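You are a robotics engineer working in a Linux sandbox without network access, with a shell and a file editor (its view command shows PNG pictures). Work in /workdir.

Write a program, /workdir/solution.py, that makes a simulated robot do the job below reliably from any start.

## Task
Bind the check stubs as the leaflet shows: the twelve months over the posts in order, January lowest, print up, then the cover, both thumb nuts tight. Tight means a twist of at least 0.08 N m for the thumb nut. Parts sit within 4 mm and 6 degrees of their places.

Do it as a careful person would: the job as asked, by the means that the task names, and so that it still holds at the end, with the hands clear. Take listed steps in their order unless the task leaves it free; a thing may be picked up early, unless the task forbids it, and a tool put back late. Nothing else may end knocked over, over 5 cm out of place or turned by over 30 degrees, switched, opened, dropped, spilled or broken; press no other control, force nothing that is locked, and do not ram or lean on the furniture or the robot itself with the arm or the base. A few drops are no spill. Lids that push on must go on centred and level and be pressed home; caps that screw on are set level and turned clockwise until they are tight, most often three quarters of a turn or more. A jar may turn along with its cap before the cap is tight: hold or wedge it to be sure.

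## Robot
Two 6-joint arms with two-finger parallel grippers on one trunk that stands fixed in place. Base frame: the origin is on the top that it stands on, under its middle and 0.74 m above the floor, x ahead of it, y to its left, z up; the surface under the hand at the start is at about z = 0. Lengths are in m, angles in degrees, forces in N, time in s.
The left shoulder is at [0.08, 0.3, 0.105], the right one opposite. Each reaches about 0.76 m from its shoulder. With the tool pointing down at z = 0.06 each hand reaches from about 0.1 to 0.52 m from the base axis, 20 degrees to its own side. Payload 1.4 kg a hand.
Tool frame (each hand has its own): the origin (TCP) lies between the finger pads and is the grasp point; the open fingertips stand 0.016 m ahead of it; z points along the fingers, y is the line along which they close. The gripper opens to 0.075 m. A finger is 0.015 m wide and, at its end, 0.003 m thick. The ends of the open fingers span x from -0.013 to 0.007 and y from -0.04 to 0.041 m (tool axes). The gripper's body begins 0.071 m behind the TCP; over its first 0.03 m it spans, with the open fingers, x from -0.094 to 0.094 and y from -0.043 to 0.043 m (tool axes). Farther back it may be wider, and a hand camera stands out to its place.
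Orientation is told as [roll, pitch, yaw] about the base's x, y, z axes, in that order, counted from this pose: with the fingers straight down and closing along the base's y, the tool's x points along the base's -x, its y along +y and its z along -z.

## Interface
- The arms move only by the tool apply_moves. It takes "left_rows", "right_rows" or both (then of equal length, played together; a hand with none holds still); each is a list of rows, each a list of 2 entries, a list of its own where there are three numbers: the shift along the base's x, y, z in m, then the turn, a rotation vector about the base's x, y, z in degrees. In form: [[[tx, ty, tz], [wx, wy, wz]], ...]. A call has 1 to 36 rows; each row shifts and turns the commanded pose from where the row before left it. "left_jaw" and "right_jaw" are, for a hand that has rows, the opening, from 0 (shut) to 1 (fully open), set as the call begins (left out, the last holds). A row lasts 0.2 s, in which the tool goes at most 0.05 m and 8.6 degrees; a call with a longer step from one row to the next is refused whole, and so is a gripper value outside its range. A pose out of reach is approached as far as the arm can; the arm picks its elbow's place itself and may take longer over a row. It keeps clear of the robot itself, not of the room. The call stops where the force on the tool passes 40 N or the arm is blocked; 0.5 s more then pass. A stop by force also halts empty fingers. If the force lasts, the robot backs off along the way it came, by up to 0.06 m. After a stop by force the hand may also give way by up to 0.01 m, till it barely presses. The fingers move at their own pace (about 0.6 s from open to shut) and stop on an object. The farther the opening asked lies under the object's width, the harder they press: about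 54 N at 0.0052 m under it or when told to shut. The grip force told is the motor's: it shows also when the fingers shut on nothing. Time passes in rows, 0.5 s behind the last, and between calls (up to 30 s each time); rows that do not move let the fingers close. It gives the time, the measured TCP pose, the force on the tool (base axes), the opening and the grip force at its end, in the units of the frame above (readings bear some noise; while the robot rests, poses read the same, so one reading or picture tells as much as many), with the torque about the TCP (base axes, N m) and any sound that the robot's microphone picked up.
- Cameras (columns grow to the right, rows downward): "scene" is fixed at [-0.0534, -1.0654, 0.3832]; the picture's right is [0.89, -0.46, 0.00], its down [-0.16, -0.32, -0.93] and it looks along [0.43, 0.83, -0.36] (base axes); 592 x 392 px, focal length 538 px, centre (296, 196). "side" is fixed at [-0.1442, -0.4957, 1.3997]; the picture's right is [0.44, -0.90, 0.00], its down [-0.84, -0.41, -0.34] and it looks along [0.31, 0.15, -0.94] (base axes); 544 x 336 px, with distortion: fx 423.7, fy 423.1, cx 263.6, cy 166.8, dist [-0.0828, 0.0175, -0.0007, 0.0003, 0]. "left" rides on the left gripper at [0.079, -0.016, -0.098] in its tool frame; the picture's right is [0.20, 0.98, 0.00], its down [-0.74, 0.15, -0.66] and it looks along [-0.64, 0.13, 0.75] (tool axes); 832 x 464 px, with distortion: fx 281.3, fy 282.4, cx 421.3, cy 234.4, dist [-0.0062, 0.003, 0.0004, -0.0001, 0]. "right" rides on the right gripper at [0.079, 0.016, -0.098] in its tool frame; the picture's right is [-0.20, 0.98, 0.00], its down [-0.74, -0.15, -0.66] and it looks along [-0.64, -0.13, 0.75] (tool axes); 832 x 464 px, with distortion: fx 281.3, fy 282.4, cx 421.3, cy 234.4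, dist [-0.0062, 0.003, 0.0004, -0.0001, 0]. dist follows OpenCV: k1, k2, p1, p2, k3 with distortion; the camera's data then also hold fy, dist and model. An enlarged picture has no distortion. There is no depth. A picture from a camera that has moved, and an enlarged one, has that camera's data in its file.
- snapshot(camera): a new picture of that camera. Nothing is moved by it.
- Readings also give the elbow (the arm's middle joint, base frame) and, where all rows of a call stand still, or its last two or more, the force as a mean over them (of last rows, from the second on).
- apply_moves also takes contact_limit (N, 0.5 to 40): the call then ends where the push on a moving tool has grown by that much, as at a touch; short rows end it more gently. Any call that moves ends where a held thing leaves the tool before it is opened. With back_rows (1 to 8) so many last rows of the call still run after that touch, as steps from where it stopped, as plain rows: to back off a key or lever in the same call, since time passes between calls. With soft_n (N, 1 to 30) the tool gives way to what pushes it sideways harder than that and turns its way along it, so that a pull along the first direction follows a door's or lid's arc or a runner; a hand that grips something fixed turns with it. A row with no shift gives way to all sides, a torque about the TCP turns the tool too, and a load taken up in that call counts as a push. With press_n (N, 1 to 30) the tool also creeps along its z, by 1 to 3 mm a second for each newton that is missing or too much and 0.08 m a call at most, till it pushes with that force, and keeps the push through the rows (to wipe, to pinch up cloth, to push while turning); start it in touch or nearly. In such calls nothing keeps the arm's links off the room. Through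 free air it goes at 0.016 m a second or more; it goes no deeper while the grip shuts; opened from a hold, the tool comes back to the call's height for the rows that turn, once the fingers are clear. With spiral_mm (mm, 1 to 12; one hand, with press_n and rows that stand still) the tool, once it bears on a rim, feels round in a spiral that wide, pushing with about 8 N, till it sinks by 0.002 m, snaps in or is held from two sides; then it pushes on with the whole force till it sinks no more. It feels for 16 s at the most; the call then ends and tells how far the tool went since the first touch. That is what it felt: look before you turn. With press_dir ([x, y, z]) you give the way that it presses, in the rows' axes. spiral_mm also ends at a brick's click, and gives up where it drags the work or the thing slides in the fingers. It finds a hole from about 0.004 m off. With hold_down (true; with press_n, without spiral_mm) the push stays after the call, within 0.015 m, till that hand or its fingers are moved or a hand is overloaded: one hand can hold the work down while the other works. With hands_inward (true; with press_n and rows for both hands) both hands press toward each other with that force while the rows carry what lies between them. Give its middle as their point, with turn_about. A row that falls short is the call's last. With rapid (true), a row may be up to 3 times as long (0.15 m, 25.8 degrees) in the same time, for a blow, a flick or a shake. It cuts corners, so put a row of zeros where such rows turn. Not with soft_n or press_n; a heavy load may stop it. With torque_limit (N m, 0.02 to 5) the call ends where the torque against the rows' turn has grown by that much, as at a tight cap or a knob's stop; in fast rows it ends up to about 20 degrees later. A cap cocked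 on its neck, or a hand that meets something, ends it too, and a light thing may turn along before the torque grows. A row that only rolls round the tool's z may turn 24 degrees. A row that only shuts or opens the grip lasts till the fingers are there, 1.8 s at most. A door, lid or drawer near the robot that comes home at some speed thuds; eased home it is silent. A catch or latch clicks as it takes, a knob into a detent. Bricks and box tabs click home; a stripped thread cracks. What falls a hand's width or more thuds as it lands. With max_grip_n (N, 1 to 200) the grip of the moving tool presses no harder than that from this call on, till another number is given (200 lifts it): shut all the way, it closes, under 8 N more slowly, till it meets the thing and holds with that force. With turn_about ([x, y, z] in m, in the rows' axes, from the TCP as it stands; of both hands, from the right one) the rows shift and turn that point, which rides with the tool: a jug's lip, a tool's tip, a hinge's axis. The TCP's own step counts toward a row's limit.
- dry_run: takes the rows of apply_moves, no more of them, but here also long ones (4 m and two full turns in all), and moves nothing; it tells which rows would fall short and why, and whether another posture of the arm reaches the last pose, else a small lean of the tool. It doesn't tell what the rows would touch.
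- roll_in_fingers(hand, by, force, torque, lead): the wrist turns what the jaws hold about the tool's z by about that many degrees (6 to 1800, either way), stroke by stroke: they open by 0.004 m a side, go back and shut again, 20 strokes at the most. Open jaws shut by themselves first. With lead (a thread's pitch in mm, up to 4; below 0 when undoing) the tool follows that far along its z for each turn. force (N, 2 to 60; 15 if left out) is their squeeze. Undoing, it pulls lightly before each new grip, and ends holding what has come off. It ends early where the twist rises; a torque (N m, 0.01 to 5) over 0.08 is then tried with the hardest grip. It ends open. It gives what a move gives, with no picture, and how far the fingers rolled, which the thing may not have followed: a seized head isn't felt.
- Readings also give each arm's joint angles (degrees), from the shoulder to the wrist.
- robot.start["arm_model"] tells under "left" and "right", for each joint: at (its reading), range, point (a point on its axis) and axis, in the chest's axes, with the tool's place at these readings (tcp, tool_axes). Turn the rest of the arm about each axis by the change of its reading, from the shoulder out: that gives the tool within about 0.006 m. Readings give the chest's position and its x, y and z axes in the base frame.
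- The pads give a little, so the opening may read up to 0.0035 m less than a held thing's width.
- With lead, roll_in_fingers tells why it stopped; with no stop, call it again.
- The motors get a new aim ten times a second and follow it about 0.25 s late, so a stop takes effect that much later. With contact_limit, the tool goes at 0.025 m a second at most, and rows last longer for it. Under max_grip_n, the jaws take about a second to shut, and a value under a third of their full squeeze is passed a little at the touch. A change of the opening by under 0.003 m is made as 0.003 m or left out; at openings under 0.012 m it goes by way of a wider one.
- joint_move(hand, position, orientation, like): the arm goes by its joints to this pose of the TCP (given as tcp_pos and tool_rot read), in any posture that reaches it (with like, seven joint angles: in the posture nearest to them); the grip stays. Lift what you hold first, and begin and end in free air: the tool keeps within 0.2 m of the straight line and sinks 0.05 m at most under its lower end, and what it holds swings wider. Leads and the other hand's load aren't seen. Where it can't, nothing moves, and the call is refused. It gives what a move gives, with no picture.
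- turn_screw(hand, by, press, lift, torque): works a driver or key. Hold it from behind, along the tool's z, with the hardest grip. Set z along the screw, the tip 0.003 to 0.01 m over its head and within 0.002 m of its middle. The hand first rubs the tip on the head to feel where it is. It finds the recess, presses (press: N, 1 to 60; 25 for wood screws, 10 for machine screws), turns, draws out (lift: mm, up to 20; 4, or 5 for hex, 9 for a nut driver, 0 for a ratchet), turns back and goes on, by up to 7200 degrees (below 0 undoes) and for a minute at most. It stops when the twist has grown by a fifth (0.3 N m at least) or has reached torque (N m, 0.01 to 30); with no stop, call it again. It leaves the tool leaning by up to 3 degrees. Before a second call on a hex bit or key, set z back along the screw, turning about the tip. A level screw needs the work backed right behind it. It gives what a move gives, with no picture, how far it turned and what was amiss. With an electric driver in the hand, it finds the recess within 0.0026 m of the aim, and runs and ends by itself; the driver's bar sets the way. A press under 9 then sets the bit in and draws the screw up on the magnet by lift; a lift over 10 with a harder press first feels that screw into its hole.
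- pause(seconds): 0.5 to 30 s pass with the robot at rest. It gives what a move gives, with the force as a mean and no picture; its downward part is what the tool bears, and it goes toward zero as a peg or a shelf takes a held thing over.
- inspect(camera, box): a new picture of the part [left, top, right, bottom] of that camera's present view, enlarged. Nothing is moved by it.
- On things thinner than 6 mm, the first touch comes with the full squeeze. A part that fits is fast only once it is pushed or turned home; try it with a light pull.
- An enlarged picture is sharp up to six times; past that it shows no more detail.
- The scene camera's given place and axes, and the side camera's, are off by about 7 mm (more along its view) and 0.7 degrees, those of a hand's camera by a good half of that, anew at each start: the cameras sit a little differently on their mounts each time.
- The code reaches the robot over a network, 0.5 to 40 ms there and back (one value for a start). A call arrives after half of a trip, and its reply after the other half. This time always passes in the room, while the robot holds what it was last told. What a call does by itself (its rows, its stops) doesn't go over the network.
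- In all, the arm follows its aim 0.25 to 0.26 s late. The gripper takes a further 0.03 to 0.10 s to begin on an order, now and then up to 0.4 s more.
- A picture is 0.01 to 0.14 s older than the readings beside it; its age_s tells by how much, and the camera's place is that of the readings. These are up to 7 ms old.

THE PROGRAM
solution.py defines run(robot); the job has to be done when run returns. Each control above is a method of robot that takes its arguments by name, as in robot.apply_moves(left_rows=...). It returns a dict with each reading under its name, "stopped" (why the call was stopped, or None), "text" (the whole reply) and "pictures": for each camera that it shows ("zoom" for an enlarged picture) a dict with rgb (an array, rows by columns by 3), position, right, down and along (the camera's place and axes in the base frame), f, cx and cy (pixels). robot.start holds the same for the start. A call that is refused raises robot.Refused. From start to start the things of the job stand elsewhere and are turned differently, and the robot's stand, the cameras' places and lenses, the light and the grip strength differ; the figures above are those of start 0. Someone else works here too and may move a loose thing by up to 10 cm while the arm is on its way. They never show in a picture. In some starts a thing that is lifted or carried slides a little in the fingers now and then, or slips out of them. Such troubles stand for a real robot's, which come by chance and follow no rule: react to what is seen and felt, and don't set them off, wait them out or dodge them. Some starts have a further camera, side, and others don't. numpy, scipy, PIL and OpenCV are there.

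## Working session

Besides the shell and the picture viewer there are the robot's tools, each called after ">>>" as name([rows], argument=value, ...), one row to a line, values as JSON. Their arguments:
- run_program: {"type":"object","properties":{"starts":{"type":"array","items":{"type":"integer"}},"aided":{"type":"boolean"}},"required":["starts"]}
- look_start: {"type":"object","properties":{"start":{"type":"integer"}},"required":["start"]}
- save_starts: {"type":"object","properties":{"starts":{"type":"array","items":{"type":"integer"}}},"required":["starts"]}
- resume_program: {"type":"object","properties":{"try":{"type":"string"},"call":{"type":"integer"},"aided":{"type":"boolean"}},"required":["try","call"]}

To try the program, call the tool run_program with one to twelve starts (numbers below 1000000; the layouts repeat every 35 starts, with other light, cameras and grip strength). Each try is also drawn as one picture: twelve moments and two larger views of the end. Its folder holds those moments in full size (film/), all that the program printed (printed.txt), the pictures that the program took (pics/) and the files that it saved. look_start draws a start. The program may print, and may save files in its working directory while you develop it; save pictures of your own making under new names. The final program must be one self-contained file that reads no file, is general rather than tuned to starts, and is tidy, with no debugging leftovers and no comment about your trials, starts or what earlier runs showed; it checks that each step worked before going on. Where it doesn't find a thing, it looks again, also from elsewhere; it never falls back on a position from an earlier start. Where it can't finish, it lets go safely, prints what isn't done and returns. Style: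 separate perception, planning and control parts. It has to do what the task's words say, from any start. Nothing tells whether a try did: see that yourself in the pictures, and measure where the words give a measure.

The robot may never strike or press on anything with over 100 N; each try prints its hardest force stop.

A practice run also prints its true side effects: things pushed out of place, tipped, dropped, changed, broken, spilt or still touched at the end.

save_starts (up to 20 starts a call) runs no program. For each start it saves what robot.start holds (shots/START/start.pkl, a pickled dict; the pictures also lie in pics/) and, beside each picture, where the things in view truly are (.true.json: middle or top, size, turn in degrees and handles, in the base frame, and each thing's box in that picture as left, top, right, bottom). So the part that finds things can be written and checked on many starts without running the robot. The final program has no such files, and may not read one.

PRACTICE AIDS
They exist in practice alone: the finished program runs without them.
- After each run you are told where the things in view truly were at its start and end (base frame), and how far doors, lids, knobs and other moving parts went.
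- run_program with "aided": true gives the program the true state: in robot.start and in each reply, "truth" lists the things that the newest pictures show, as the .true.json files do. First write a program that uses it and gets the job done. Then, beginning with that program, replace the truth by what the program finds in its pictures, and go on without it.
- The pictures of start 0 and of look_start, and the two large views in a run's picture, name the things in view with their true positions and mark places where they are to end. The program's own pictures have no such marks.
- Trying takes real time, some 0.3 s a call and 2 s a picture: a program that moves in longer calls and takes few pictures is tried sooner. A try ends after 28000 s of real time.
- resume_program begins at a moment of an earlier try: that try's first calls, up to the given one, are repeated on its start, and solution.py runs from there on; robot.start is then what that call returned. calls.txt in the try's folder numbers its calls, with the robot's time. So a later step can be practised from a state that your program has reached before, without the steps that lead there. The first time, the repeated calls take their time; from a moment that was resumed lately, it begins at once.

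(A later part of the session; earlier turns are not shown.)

```bash
cd /workdir && cat src/40_belief.py src/42_scene.py
```

```text
class Belief:
    """An extended Kalman filter over the arms' errors, the cameras' mounts and the poses of things."""
    ARM_SPREAD = np.r_[ArmModel.SPREAD, np.array([3.0, 3.0, 6.0]) * MM, np.full(3, 0.4 * DEG)]
    DOUBTED = np.r_[np.full(3, 5 * MM), np.full(3, 2 * DEG)]
    NOISE_FLOOR = np.diag(np.r_[np.full(3, 0.1 * MM), np.full(3, 0.05 * DEG)] ** 2)

    def __init__(self, models):
        self.models = models
        self.things = {}
        self.postures = {}
        self.covariance = np.diag(np.tile(self.ARM_SPREAD, len(models)) ** 2)
        self.slots = dict(zip(models, np.split(np.arange(len(self.covariance)), len(models))))

    def doubt(self):
        """Keeps the estimates but drops the trust in them, so that the same pictures can be weighed anew."""
        self.covariance = np.diag(np.r_[np.tile(self.ARM_SPREAD, len(self.models)) / 2,
                                        np.tile(self.DOUBTED, len(self.slots) - len(self.models))] ** 2)

    def place(self, name, frame, spread):
        """Begins afresh with a thing: it is at `frame`, give or take `spread` in its own axes."""
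        if name not in self.slots:
            self.slots[name] = len(self.covariance) + np.arange(6)
            self.covariance = np.pad(self.covariance, (0, 6))
        self.things[name] = frame
        self.covariance[self.slots[name]] = 0
        self.covariance[:, self.slots[name]] = 0
        self.loosen([name], spread)

    def attach(self, name, base, frame, spread):
        """Begins afresh with a thing that rests on another: it shares that one's doubt, and has `spread` on top."""
        self.place(name, frame, np.zeros(6))
        own, other, slopes = self.slots[name], self.slots[base], adjoint(inverse(self.things[base]) @ frame)
        self.covariance[own] = slopes @ self.covariance[other]
        self.covariance[:, own] = self.covariance[:, other] @ slopes.T
        self.loosen([name], spread)

    def forget(self, name):
        self.things.pop(name, None)

    def loosen(self, names, spread):
        """Things may have moved together by about so much, in the axes of the first of them."""
        slopes = np.zeros((len(self.covariance), 6))
        for name in names:
            slopes[self.slots[name]] = adjoint(inverse(self.things[names[0]]) @ self.things[name]) * spread
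        self.covariance += slopes @ slopes.T

    def spread(self, name):
        return np.sqrt(self.covariance[self.slots[name], self.slots[name]])

    def moved(self, hand, path):
        """An arm has gone along a path of joint readings: its backlash shifts and its drift is drawn anew."""
        path = np.array([self.postures.get(hand, path[0]), *path])
        model, steps, self.postures[hand] = self.models[hand], np.diff(path, axis=0), path[-1]
        for step in steps[:, 0]:
            model.slack = float(np.clip(model.slack + step / (0.1 * DEG), -1, 1))
        kept = np.exp(-np.minimum(np.abs(steps).sum(0), 2 * DEG) / (15 * DEG) - norm(path[-1] - path[0]) / (50 * DEG))
        slots = self.slots[hand][ArmModel.DRIFT]
        model.errors[ArmModel.DRIFT] *= kept
        self.covariance[slots] *= kept[:, None]
        self.covariance[:, slots] *= kept
        self.covariance[slots, slots] += (1 - kept ** 2) * ArmModel.DRIFT_SPREAD ** 2

    def prediction(self, hand, q, name):
        """A thing's pose in a hand camera's frame, and how it is nudged by the state."""
        camera, camera_slopes = self.models[hand].camera_slopes(q)
        frame = inverse(camera) @ self.things[name]
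        slopes = np.zeros((6, len(self.covariance)))
        slopes[:, self.slots[hand]] = -adjoint(frame) @ camera_slopes
        slopes[:, self.slots[name]] = np.eye(6)
        return frame, slopes

    def expect(self, hand, q, name):
        """A thing's pose in a hand camera's frame, and the covariance of that."""
        frame, slopes = self.prediction(hand, q, name)
        return frame, slopes @ self.covariance @ slopes.T + self.NOISE_FLOOR

    def surprise(self, hand, q, name, fit):
        """The squared Mahalanobis distance of a fit from what was expected."""
        frame, covariance = self.expect(hand, q, name)
        miss = difference(frame, fit.frame)
        return float(miss @ np.linalg.solve(np.eye(6) + fit.information @ covariance, fit.information @ miss))

    def see(self, hand, q, name, fit):
        frame, slopes = self.prediction(hand, q, name)
        self.update(slopes, difference(frame, fit.frame), fit.information)

    def see_fingers(self, hand, fit):
        tool = inverse(self.models[hand].mount)
        slopes = np.zeros((6, len(self.covariance)))
        slopes[:, self.slots[hand][-6:]] = -adjoint(tool)
        self.update(slopes, difference(tool, fit.frame), fit.information)

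    def trust_home(self, hand, spread):
        """Takes it that in its home posture the tool lies about where it is read."""
        model = self.models[hand]
        q = model.home
        slopes = np.zeros((6, len(self.covariance)))
        slopes[:, self.slots[hand][:-6]] = adjoint(inverse(model.mount)) @ model.camera_slopes(q)[1][:, :-6]
        miss = difference(model.forward(q), model.linkage.forward(q))
        self.update(slopes, miss, np.diag([spread ** -2] * 3 + [0.0] * 3))

    def know(self, name, frame, information):
        """Takes in what is known of a thing's pose from elsewhere than a picture."""
        slopes = np.zeros((6, len(self.covariance)))
        slopes[:, self.slots[name]] = np.eye(6)
        self.update(slopes, difference(self.things[name], frame), information)

    def update(self, slopes, miss, information):
        shared = self.covariance @ slopes.T
        gain = shared @ np.linalg.solve(np.eye(6) + information @ (slopes @ shared + self.NOISE_FLOOR), information)
        step = gain @ miss
        self.covariance -= gain @ shared.T
        self.covariance = (self.covariance + self.covariance.T) / 2
        for hand, model in self.models.items():
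            model.errors += step[self.slots[hand][:-6]]
            model.mount = nudge(model.mount, step[self.slots[hand][-6:]])
        for name, frame in self.things.items():
            self.things[name] = nudge(frame, step[self.slots[name]])
@dataclass
class Look:
    """A hand camera's picture with the posture of its arm."""
    hand: str
    q: np.ndarray
    view: View


@dataclass
class Held:
    """A part in the fingers, with its pose in that hand's camera's frame."""
    name: str
    frame: np.ndarray


class Scene:
    """What is known of the table: the parts' poses, the stack, the surroundings."""
    LYING = np.r_[0.05, 0.05, 3 * MM, 3 * DEG, 3 * DEG, 20 * DEG]
    ANYHOW = np.r_[0.05, 0.05, 20 * MM, 20 * DEG, 20 * DEG, 20 * DEG]
    STANDING = np.r_[3 * MM, 3 * MM, 0.3 * MM, 0.1 * DEG, 0.1 * DEG, 1.5 * DEG]
    SET_DOWN = np.r_[3 * MM, 3 * MM, 1.2 * MM, 1 * DEG, 1 * DEG, 2 * DEG]
    JOSTLED = np.r_[0.6 * MM, 0.6 * MM, 0.05 * MM, 0.02 * DEG, 0.02 * DEG, 0.4 * DEG]
    THREADED = np.r_[0.5 * MM, 0.5 * MM, 0.8 * MM, 0.4 * DEG, 0.3 * DEG, 0.6 * DEG]
    GUESSED = covariance_of(np.array([2.0, 2.0, 5.0]) * MM, np.array([5.0, 4.0, 2.0]) * DEG)
    LEVEL = np.diag([0.0, 0.0, (0.3 * MM) ** -2, (0.15 * DEG) ** -2, (0.15 * DEG) ** -2, 0.0])

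    def __init__(self, belief):
        self.belief = belief
        self.things = belief.things
        self.stack, self.on_posts, self.tight = [], [], []
        self.last_seen = {}
        self.held = None
        self.mat = self.leaflet = None
        self.cloths = []

    def camera(self, look):
        model = self.belief.models[look.hand]
        return model.forward(look.q) @ model.mount

    def pictures(self, looks):
        return [(look.view, self.camera(look)) for look in looks]

    def loose_leaves(self):
        return [name for name in LEAVES if name in self.things and name not in self.stack]

    def loose_parts(self):
        return self.loose_leaves() + [name for name in NUTS if name in self.things and name not in self.on_posts]

    def filed(self):
        """The file and the things that move with it."""
        return [name for name in (FILE, *self.stack[-1:], *TIPS.values(), *self.on_posts) if name in self.things]

    def jostle(self, times=1.0):
        self.belief.loosen(self.filed(), times * self.JOSTLED)

    def lose(self, name, frame=None):
        """A part is no longer where it was last thought to be."""
        self.last_seen[name] = self.things[name] if frame is None else frame
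        self.belief.forget(name)
        if name in self.on_posts:
            self.on_posts.remove(name)

    def lose_file(self):
        for name in self.filed():
            self.last_seen[name] = self.things.pop(name)

    def bodies(self):
        """The file and the parts that are not in the stack, with their poses."""
        return {name: frame for name, frame in self.things.items() if name not in (*self.stack, *TIPS.values())}

    def footprints(self):
        return [corners_of(name, frame) for name, frame in self.bodies().items()]

    def seat(self, name):
        """Where the next leaf is to lie, or a nut to sit."""
        if name in NUTS:
            return self.things.get(TIPS[name], self.tip_of_post(name)) @ raised(NUT_SIZE[2] - THREAD_LENGTH)
        return self.things[FILE] @ pose(Z * stack_height(self.stack + [name]))

    def tip_of_post(self, name):
        return self.things[FILE] @ pose(HOLES[NUTS.index(name)] + Z * POST_HEIGHT)

    def nut_gap(self, frame):
        """How high the underside of a nut in that pose is over the cover."""
        return carry(inverse(self.things[COVER]) @ frame, -Z * NUT_SIZE[2])[2]

    def stack_corners(self):
        return carry(self.things[FILE], box_corners(COVER_SIZE * [-0.5, -0.5, 0], COVER_SIZE * [0.5, 0.5, 0]
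                                                    + Z * stack_height(self.stack)))

    def ground_under(self, name, frame):
        """The height of the mat or the table where a part would lie flat on it; None across the mat's edge."""
        beyond = (np.abs(carry(inverse(self.mat), frame[:3, 3])[:2]) - MAT_SIZE[:2] / 2).max()
        if beyond < -12 * MM:
            return MAT_TOP
        corners = carry(inverse(self.mat), corners_of(name, frame))[:, :2]
        clear = (corners.min(0) > MAT_SIZE[:2] / 2 + 6 * MM) | (corners.max(0) < -MAT_SIZE[:2] / 2 - 6 * MM)
        return 0.0 if clear.any() else None

    def level(self, name):
        """Takes it as known that a part lies flat, where its place and the pictures agree with that."""
        frame, ground = self.things[name], self.ground_under(name, self.things[name])
        if ground is not None:
            flat = flat_pose(*frame[:2, 3], ground + size_of(name)[2], yaw_of(frame))
            allowed = 3 * self.belief.spread(name)[2:5] + [1.5 * MM, 1 * DEG, 1 * DEG]
            if (np.abs(difference(frame, flat)[2:5]) < allowed).all():
                self.belief.know(name, flat, self.LEVEL)

    def fit(self, view, name, frame, covariance):
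        if name in NUTS:
            return fit_nut(view, frame, covariance)
        if name in TIPS.values():
            view = at_scale(view, frame, 0.18 * MM)
            return fit_outline(view, functools.partial(tip_outline, view), frame, covariance)
        if name == FILE:
            return fit_outline(view, functools.partial(file_outline, view, stack_height(self.stack)), frame, covariance)
        return fit_outline(view, functools.partial(leaf_outline, view, name), frame, covariance)

    def take(self, look, name, fit):
        """Takes in a fit; a thing that is new, or not where it was, begins afresh."""
        fresh = name not in self.things or self.belief.surprise(look.hand, look.q, name, fit) > 60
        frame = self.camera(look) @ fit.frame
        if fresh and self.mat is None:
            self.belief.place(name, flat_pose(*frame[:2, 3], MAT_TOP + 9 * MM, yaw_of(frame)), self.LYING)
        elif fresh:
            self.belief.place(name, frame, self.ANYHOW)
        self.belief.see(look.hand, look.q, name, fit)
        if fresh and self.mat is not None:
            self.level(name)
        for other in self.loose_leaves():
            if other != name and norm(self.things[other][:3, 3] - frame[:3, 3]) < 7 * MM:
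                self.belief.forget(other)

    def discover(self, look, height=MAT_TOP + PAD_SIZE[2]):
        """Finds loose leaves by their holes and their print; tells which."""
        found, not_loose = {}, (*self.stack, self.held and self.held.name)
        for guess in leaf_guesses(look.view, self.camera(look), height):
            fit = self.fit(look.view, COVER if bears_label(look.view, guess) else MONTHS[0], guess, self.GUESSED)
            name = read_leaf(look.view, fit.frame) if fit.support > 0.8 and fit.count > 90 else None
            if name and name not in not_loose and fit.count > found.get(name, Fit(guess)).count:
                found[name] = fit
        for name in sorted(found, key=lambda name: name not in self.things):
            self.take(look, name, found[name])
        return set(found)

    def nut_spots(self, looks):
        """Places at which to look for nuts: on the table, and on the stack."""
        pictures = self.pictures(looks)
        cloths = [carry(frame, box_corners(np.r_[-size / 2, 0], np.r_[size / 2, 0])) for frame, size in self.cloths]
        spots = nut_spots(pictures, self.footprints() + cloths, MAT_TOP)
        if self.stack:
            top = self.things[self.stack[-1]]
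            mounted = [corners_of(name, self.things[name]) for name in self.on_posts]
            spots += [spot for spot in nut_spots(pictures, mounted, top[2, 3])
                      if (np.abs(carry(inverse(top), spot)) < COVER_SIZE / 2)[:2].all()]
        return spots

    def discover_nut(self, look, name, middle):
        """Looks for a nut about a point, in an enlarged picture; tells whether there is one, other than those known."""
        fit = find_nut(look.view, self.camera(look), middle)
        if fit is None:
            return False
        frame = self.camera(look) @ fit.frame
        if any(norm(nut_middle(self.things[other]) - nut_middle(frame)) < 12 * MM
               for other in NUTS if other != name and other in self.things):
            return False
        self.belief.place(name, frame, self.ANYHOW)
        self.belief.see(look.hand, look.q, name, fit)
        self.level(name)
        return True

    def follow(self, look, name):
        """Looks for a thing where it is expected; tells whether it is there."""
        frame, covariance = self.belief.expect(look.hand, look.q, name)
        fit = self.fit(look.view, name, frame, 4 * covariance)
        support, count = (0.8, 50) if name in (*self.loose_leaves(), *NUTS) else (0.65, 20)
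        there = fit.support > support and fit.count > count and self.belief.surprise(look.hand, look.q, name, fit) < 30
        if name not in LEAVES: trace("follow", name, there, fit.support, fit.count, difference(frame, fit.frame) / MMDEG, self.belief.surprise(look.hand, look.q, name, fit))
        if there:
            self.belief.see(look.hand, look.q, name, fit)
        return there

    def screened(self, look, bodies):
        """The look with what lies behind these bodies marked as hidden."""
        return Look(look.hand, look.q, look.view.without([carry(inverse(self.camera(look)), body) for body in bodies]))

    def observe(self, look, known=()):
        """Follows all the things that a picture shows, but for those just taken from it; tells which it saw."""
        if FILE not in self.things:
            return {name for name in self.loose_leaves() if name in known or self.follow(look, name)}
        beside = self.screened(look, [self.stack_corners()] if self.stack else [])
        seen = {name for name in self.loose_leaves() if name in known or self.follow(beside, name)}
        look = self.screened(look, [corners_of(name, self.things[name]) for name in self.on_posts])
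        return seen | {name for name in (*self.stack[-1:], FILE) if self.follow(look, name)}

    def track_held(self, look):
        """Measures how the held part lies in the fingers; tells whether it could."""
        for shift, turn in ((1.5 * MM, np.array([1.5, 3, 1.5]) * DEG), (7 * MM, np.array([4, 12, 3]) * DEG)):
            fit = self.fit(look.view, self.held.name, self.held.frame, covariance_of(shift, turn))
            if fit.support > 0.8 and fit.count > 40:
                trace("held", fit.support, fit.count, difference(self.held.frame, fit.frame) / MMDEG)
                self.held.frame = fit.frame
                return True
            trace("held not fitted", fit.support, fit.count)
        return False

    def find_on_posts(self, look, name, height=0.0):
        """Looks for a leaf on the posts, about that high over its seat; gives its fit or None."""
        frame = inverse(self.camera(look)) @ self.seat(name) @ raised(height)
        fit = self.fit(look.view, name, frame, covariance_of(np.array([1.5, 1.5, 3]) * MM, np.array([4, 2, 1.5]) * DEG))
        trace("on posts", height, fit.support, fit.count, difference(frame, fit.frame) / MMDEG, read_leaf(look.view, fit.frame))
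        return fit if fit.support > 0.7 and fit.count > 60 and read_leaf(look.view, fit.frame) in (name, None) else None

    def put_on_stack(self, look, name, fit):
        for under in self.stack[-1:]:
            self.belief.forget(under)
        self.belief.attach(name, FILE, self.seat(name), self.THREADED)
        self.stack.append(name)
        self.belief.see(look.hand, look.q, name, fit)

    def put_on_post(self, name, frame):
        self.on_posts.append(name)
        self.belief.attach(name, COVER, pose(frame[:3, 3], self.things[FILE][:3, :3]), 2 * self.THREADED)

    def find_file(self, looks):
        """Finds the file by the outline of its base or its top leaf, and which way it faces by its posts."""
        pictures, height = self.pictures(looks), stack_height(self.stack)
        top = rectangle_edge(size_of(self.stack[-1] if self.stack else FILE))[::4]
        leaves = [] if self.stack else [corners_of(name, self.things[name]) for name in self.loose_leaves()]
        tops = Mosaic(pictures, MAT_TOP + BASE_SIZE[2] + height, leaves).search(top, np.arange(0, 180, 3) * DEG)
        most, best = 25, None
        for top, about in itertools.product(tops, (0.0, math.pi)):
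            frame = top @ flat_pose(0, 0, -height, about)
            fits = [self.fit(view, name, inverse(camera) @ frame @ raised(rise), covariance_of(3 * MM, 1.2 * DEG))
                    for view, camera in pictures for name, rise in zip((FILE, *self.stack[-1:]), (0.0, height))]
            worth = sum(fit.count * (fit.support - 0.6) for fit in fits if fit.support > 0.7)
            if worth > most:
                most, best = worth, frame
        if best is not None:
            self.belief.place(FILE, best, self.STANDING)
            for name in (*self.stack[-1:], *self.on_posts):
                self.belief.attach(name, FILE, best @ inverse(self.last_seen[FILE]) @ self.last_seen[name], self.THREADED)
        return best is not None

    def take_stock(self, looks):
        """Calibrates the arms on their first pictures and finds what lies on the table; tells whether it could."""
        fingers = {hand: find_fingers([look.view for look in looks if look.hand == hand], inverse(model.mount))
                   for hand, model in self.belief.models.items()}
        self.mat = None
        self.replay(looks, fingers, self.discover)
        self.mat = find_mat(self.pictures(looks))
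        if self.mat is None:
            return False
        self.belief.doubt()
        for name in self.things:
            self.level(name)
        self.replay(looks, fingers, lambda look: self.observe(look, self.discover(look)))
        pictures = self.pictures(looks)
        self.mat = find_mat(pictures)
        taken = self.footprints() + [carry(self.mat, box_corners(-MAT_SIZE / 2, MAT_SIZE / 2))]
        self.leaflet, self.cloths = find_leaflet(pictures, self.mat, taken), find_cloths(pictures, taken)
        self.find_file(looks)
        return True

    def replay(self, looks, fingers, examine):
        for hand, fit in fingers.items():
            self.belief.trust_home(hand, 3 * MM)
            self.belief.see_fingers(hand, fit)
        for look in looks:
            self.belief.moved(look.hand, [look.q])
            hide_gripper(look.view, inverse(self.belief.models[look.hand].mount), FULL_OPENING)
            examine(look)
```

```bash
cd /workdir && cat src/50_space.py src/52_obstacles.py src/54_viewpoints.py
```

```text
# ================================================================ planning

# Spheres (x, y, z, radius) that cover the hand, in the tool's frame; a finger's y counts from its gripping face.
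FINGER_SPHERES = np.array([(x, out, z, radius) for z, out, radius, row in (
    (14.8, 1.4, 1.5, (-4.5, 0, 4.3)), (10, 1.9, 2.0, (-9, -3, 3.8)), (4, 2.4, 2.6, (-14, -6, 3.2)),
    (-4, 3.2, 3.5, (-20, -10, 2.5)), (-14, 4.4, 4.8, (-28, -13, 1.5)), (-26, 7, 8, (-38, -20, -2)),
    (-42, 11, 13, (-52, -28, -6)), (-60, 14, 16, (-80, -48, -10))) for x in row]) * MM
BODY_SPHERES = np.array([(x, y, -77, 23) for x in (-14, -36, -58, -80) for y in (-28, -9, 9, 28)]
                        + [(-44, 0, z, 40) for z in (-110, -140, -170)]) * MM
CAMERA_SPHERES = np.array([(86, 17, -106, 25), (55, 12, -112, 16), (27, 7, -119, 16), (0, 3, -124, 16)]) * MM
LEAF_SPHERES = np.array([(x, y, -5, 8) for x in np.linspace(-48, 48, 9) for y in np.linspace(-21, 21, 4)]) * MM
NUT_SPHERES = np.array([(0, 0, -6.5, 10.5)]) * MM
# Spheres along the links: how far along the chain from the shoulder, and the radius.
LINK_SPHERES = np.array([(along, 40 * MM) for along in np.arange(0.4, 1.9, 0.2)]
                        + [(along, 45 * MM) for along in (2.0, 2.5, 3.0)])
UPPER_ARM_RADIUS = 45 * MM


def spheres_of(name):
    return NUT_SPHERES if name in NUTS else LEAF_SPHERES


def carry_spheres(frame, spheres):
    return np.column_stack([carry(frame, spheres[:, :3]), spheres[:, 3]])


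def centres_at(frames, spheres):
    return spheres[:, :3] @ np.swapaxes(frames[:, :3, :3], 1, 2) + frames[:, None, :3, 3]


def hand_spheres(hand, opening):
    finger = FINGER_SPHERES + [0, opening / 2, 0, 0]
    return np.vstack([finger, finger * [1, -1, 1, 1], BODY_SPHERES,
                      CAMERA_SPHERES * [1, 1 if hand == "right" else -1, 1, 1]])


def segment_distance(points, start, end):
    run = end - start
    share = np.clip(((points - start) * run).sum(-1) / (run * run).sum(-1), 0, 1)
    return np.linalg.norm(points - start - share[..., None] * run, axis=-1)


@dataclass
class Box:
    """An obstacle: a box in a frame, grown by a rounding."""
    frame: np.ndarray
    low: tuple
    high: tuple
    rounding: float = 0.0

    def distance(self, points):
        local = carry(inverse(self.frame), points)
        beyond = np.maximum(self.low - local, local - self.high)
        return np.linalg.norm(np.maximum(beyond, 0), axis=-1) + np.minimum(beyond.max(-1), 0) - self.rounding

    def bounds(self):
        corners = carry(self.frame, box_corners(self.low, self.high))
        return corners.min(0) - self.rounding, corners.max(0) + self.rounding


def clearance(boxes, centres, radii, enough=50 * MM):
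    """For each set of spheres, the least gap to the boxes, counted up to `enough`."""
    gaps = np.full(len(centres), enough)
    lows, highs = centres.min(0) - radii[:, None] - enough, centres.max(0) + radii[:, None] + enough
    for box in boxes:
        near = ((lows < box.bounds[1]) & (highs > box.bounds[0])).all(-1)
        if near.any():
            gaps = np.minimum(gaps, (box.distance(centres[:, near]) - radii[near]).min(-1))
    return gaps


class Router:
    """Finds ways for one arm, with what it carries, between obstacles."""
    JOINT_MARGIN = 2 * DEG
    TRAVEL_GAP, LEEWAY = 22 * MM, 14 * MM
    WEIGHTS = np.array([1.0, 1.0, 0.8, 0.5, 0.45, 0.35])

    def __init__(self, model, boxes, keep_out, hand, load):
        self.model, self.boxes, self.keep_out = model, boxes, keep_out
        self.hand, self.carried = hand, np.vstack([hand, load])

    def room(self, postures):
        """For each posture, the least gap to the obstacles."""
        chain, tool = self.model.skeleton(postures)
        links = np.maximum(0, 1 - np.abs(LINK_SPHERES[:, :1] - np.arange(4))) @ chain
        centres = np.concatenate([links, centres_at(tool, self.carried)], 1)
        return clearance(self.boxes, centres, np.r_[LINK_SPHERES[:, 1], self.carried[:, 3]], 1.2 * self.TRAVEL_GAP)

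    def own_room(self, postures):
        """For each posture, the gap to where the robot, going by its readings, may refuse to put its hand."""
        chain, tool = self.model.linkage.skeleton(postures)
        centres = centres_at(tool, self.carried)
        upper_arm = segment_distance(centres, chain[:, :1], chain[:, 1:2]) - self.carried[:, 3] - UPPER_ARM_RADIUS
        body = clearance(self.keep_out, centres[:, :len(self.hand)], self.hand[:, 3], self.TRAVEL_GAP)
        return np.minimum(upper_arm.min(1), body)

    def gaps(self, postures):
        return np.minimum(self.room(postures), 2 * self.own_room(postures))

    def strain(self, tools, gap=0.7 * MM):
        """For an array of tool poses: 0 if at ease, more near a joint's end or the body, endless if out of reach or in touch."""
        postures = self.model.joints(tools)
        margins = self.model.linkage.margin(postures)
        strain = np.where(margins > self.JOINT_MARGIN, np.maximum(0, 2 - margins / (4 * DEG)), np.inf)
        reached = np.isfinite(strain)
        if reached.any():
            own = self.own_room(postures[reached])
            possible = (self.room(postures[reached]) > gap) & (own > -self.LEEWAY)
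            strain[reached] += np.where(possible, np.maximum(0, 1 - own / (4 * MM)), np.inf)
        return strain

    def length(self, step):
        return np.linalg.norm(step * self.WEIGHTS, axis=-1)

    def route(self, start, goal):
        """Postures that lead from start to goal, or None. The gap may narrow towards the ends to theirs."""
        ends = np.array([start, goal])
        end_gaps = self.gaps(ends) - 2 * MM

        def free(a, b):
            postures = np.linspace(a, b, 2 + int(self.length(b - a) / (1.2 * DEG)))
            away = self.length(postures[:, None] - ends)
            needed = np.minimum((end_gaps + np.maximum(away - 2 * DEG, 0) * 1.0 * MM / DEG).min(1), self.TRAVEL_GAP)
            return all((self.gaps(postures[part]) >= needed[part]).all() for part in (np.s_[::6], np.s_[:]))

        if free(start, goal):
            return [goal]
        random = np.random.default_rng(1)
        path = self.search(start, goal, free, random)
        return None if path is None else self.shorten(path, free, random)[1:]

    def search(self, start, goal, free, random):
        """Grows a tree from either end until the two meet."""
        low, high = self.model.linkage.limits.T + [[self.JOINT_MARGIN + 1 * DEG], [-self.JOINT_MARGIN - 1 * DEG]]
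        trees = [[[start]], [[goal]]]
        for attempt in range(600):
            own, other = trees[attempt % 2], trees[1 - attempt % 2]
            spread = min(8 + 0.4 * attempt, 40) * DEG / np.sqrt(self.WEIGHTS)
            aim = np.clip(start + random.random() * (goal - start) + random.normal(size=6) * spread, low, high)
            branch = min(own, key=lambda branch: self.length(branch[-1] - aim))
            aim = branch[-1] + (aim - branch[-1]) * min(1, 25 * DEG / self.length(aim - branch[-1]))
            if self.model.linkage.margin(aim) < self.JOINT_MARGIN or not free(branch[-1], aim):
                continue
            own.append(branch + [aim])
            facing = min(other, key=lambda branch: self.length(branch[-1] - aim))
            if free(aim, facing[-1]):
                path = own[-1] + facing[::-1]
                return path if attempt % 2 == 0 else path[::-1]
        return None

    def shorten(self, path, free, random):
        for _ in range(25):
            if len(path) < 3:
                break
            first, second = np.sort(random.choice(len(path) - 1, 2, replace=False))
            a, b = (path[k] + random.random() * (path[k + 1] - path[k]) for k in (first, second))
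            if free(a, b):
                path = path[:first + 1] + [a, b] + path[second + 1:]
        kept = [path[0]]
        for here, ahead in zip(path[1:], path[2:]):
            if not free(kept[-1], ahead):
                kept.append(here)
        return kept + [path[-1]]
PARKED = (-25, -10, 75, 80, 0, 0)
PART_ROUNDING = 1.5 * MM


def capsule(start, end, radius):
    return Box(pose(start, facing(end - start)), (0, 0, 0), (0, 0, norm(end - start)), radius)


def leaning_board(foot, half_width):
    return Box(foot @ pose(turn=rotation(Y * LEAFLET_LEAN)), (0, -half_width, 0), (0.2, half_width, LEAFLET_HEIGHT), 5 * MM)


def robot_boxes(models, hand):
    """The mast, the arms' feet, and the other arm where it is parked."""
    boxes = [capsule(Z * 0, Z * 0.06, 57 * MM), capsule(Z * 0.09, np.array([-0.1, 0.0, 0.7]), 40 * MM)]
    for other, model in models.items():
        foot = pose(model.linkage.foot)
        boxes += [Box(foot, (-0.02, -0.02, 0), (0.02, 0.02, 0.105), 22 * MM), Box(foot, (-0.036, -0.102, 0), (0.036, 0.102, 0.01))]
        if other != hand:
            chain, tool = model.skeleton(posture(other, PARKED))
            boxes += [capsule(start, end, 45 * MM) for start, end in zip(chain, chain[1:])]
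            boxes += [capsule(chain[0], chain[0] + Z * 0.02, 62 * MM), Box(tool, (-0.1, -0.06, -0.19), (0.11, 0.06, 0.02))]
    return boxes


def keep_out_boxes(models):
    """The room round the mast and the arms' feet that the robot keeps its hands out of."""
    boxes = [capsule(Z * 0, Z * 0.045, 56 * MM), capsule(Z * 0.09, np.array([-0.2, 0.0, 0.7]), 36 * MM)]
    for foot in (model.linkage.foot for model in models.values()):
        boxes += [capsule(foot - X * 0.004, foot + (-0.004, 0, 0.096), 68 * MM),
                  capsule(foot + (0, -0.077, 0.028), foot + (0, 0.077, 0.028), 47 * MM)]
    return boxes


def ground_boxes(scene):
    table = Box(np.eye(4), (-1, -2, -0.1), (2, 2, 0))
    return [table] if scene.mat is None else [table, Box(scene.mat, MAT_SIZE * [-0.5, -0.5, -1], MAT_SIZE * [0.5, 0.5, 0])]


def file_boxes(scene):
    """The posts and the stack; while the file is lost, all the room to which it may have been moved."""
    if FILE not in scene.things:
        return [Box(scene.last_seen[FILE], (-0.17, -0.14, 0), (0.17, 0.14, POST_HEIGHT + NUT_SIZE[2]))]
    file, half = scene.things[FILE], COVER_SIZE * [0.5, 0.5, 0]
    posts = [Box(file, post, post + Z * (POST_HEIGHT - POST_RADIUS), POST_RADIUS + PART_ROUNDING) for post in HOLES]
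    return posts + [Box(file, -half, half + Z * stack_height(scene.stack))]


def thing_boxes(scene, without=()):
    """All that stands on the table; until the file is first found, all the room in which something might."""
    if FILE not in scene.things and FILE not in scene.last_seen:
        return [Box(np.eye(4), (0.22, -2, 0), (2, 2, MAT_TOP + BASE_SIZE[2] + POST_HEIGHT + 15 * MM)),
                Box(np.eye(4), (-1, -2, 0), (2, 2, CLOTH_HEIGHT)), leaning_board(pose((0.44, 0, 0)), 2)]
    boxes = [Box(frame, *bounds_of(name), PART_ROUNDING) for name, frame in scene.bodies().items() if name not in without]
    boxes += file_boxes(scene) + [leaning_board(scene.leaflet, LEAFLET_WIDTH / 2 + 10 * MM)]
    for frame, size in scene.cloths:
        for inset, height in ((8 * MM, 0.4 * CLOTH_HEIGHT), (35 * MM, CLOTH_HEIGHT)):
            boxes.append(Box(frame, np.r_[inset - size / 2, 0], np.r_[size / 2 - inset, height]))
    return boxes


def router_for(scene, hand, opening, without=()):
    """A router for an arm, with what it holds; the other arm is taken to be parked."""
    models, load = scene.belief.models, np.zeros((0, 4))
    if scene.held and scene.held.name not in without:
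        load = carry_spheres(models[hand].mount @ scene.held.frame, spheres_of(scene.held.name))
    boxes = robot_boxes(models, hand) + ground_boxes(scene) + thing_boxes(scene, without)
    return Router(models[hand], boxes, keep_out_boxes(models), hand_spheres(hand, opening), load)
class Viewpoints:
    """Postures from which a hand's camera looks down on the table."""
    AREA = np.stack(np.meshgrid(np.arange(0.04, 0.53, 0.04), np.arange(-0.66, 0.67, 0.04), [0.015]), -1).reshape(-1, 3)

    def __init__(self, model, picture):
        self.model, self.lens = model, View(picture)
        hide_gripper(self.lens, inverse(model.mount), FULL_OPENING)
        self.room = cv2.distanceTransform(np.pad(1 - self.lens.hidden, 1), cv2.DIST_L2, 3)[1:-1, 1:-1]
        low, high = np.radians([[-100, -40, 30, 0, -55, -110], [100, 60, 140, 84, 55, 110]])
        postures = np.random.default_rng(0).uniform(low, high, (12000, 6))
        cameras = model.forward(postures) @ model.mount
        self.postures = postures[(cameras[:, 2, 2] < -0.35) & (cameras[:, 2, 3] > 0.12) & (cameras[:, 0, 3] > 0.0)]

    def quality(self, postures, points, radius):
        """How well each posture shows a thing of that radius at each point, from 0 to 1."""
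        cameras = self.model.forward(postures) @ self.model.mount
        rays = points - cameras[:, None, :3, 3]
        local, distance = rays @ cameras[:, :3, :3], np.linalg.norm(rays, axis=-1)
        pixels = np.clip(self.lens.project(local), 0, [self.lens.width - 1, self.lens.height - 1]).astype(int)
        whole = self.room[pixels[..., 1], pixels[..., 0]] * local[..., 2] > radius * self.lens.focal[0]
        steep = -rays[..., 2] / distance
        return whole * np.clip(5 * steep - 2.8, 0, 1) * np.clip((READING_RANGE - distance) / 0.12, 0, 1)

    def clear(self, router):
        return self.postures[router.gaps(self.postures) > router.TRAVEL_GAP]

    def sweep(self, router, count, radius=55 * MM):
        """Postures that together show the work area; each shows most of what the earlier ones left out."""
        postures = self.clear(router)[:1500]
        quality, wanted = self.quality(postures, self.AREA, radius), np.ones(len(self.AREA))
        for _ in range(count):
            best = (quality @ wanted).argmax()
            wanted *= 1 - 0.85 * quality[best]
            quality[best] = 0
            yield postures[best]

    def close_to(self, router, point, radius, tried=()):
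        """A posture that shows a point from nearby, away from the camera places tried, and how well it does."""
        postures = self.clear(router)
        places = (self.model.forward(postures) @ self.model.mount)[:, :3, 3]
        worth = self.quality(postures, point[None], radius)[:, 0] / np.maximum(np.linalg.norm(places - point, axis=1), 0.2)
        for place in tried:
            worth *= np.minimum(np.linalg.norm(places - place, axis=1) / 0.12, 1)
        return postures[worth.argmax()], worth.max()
```

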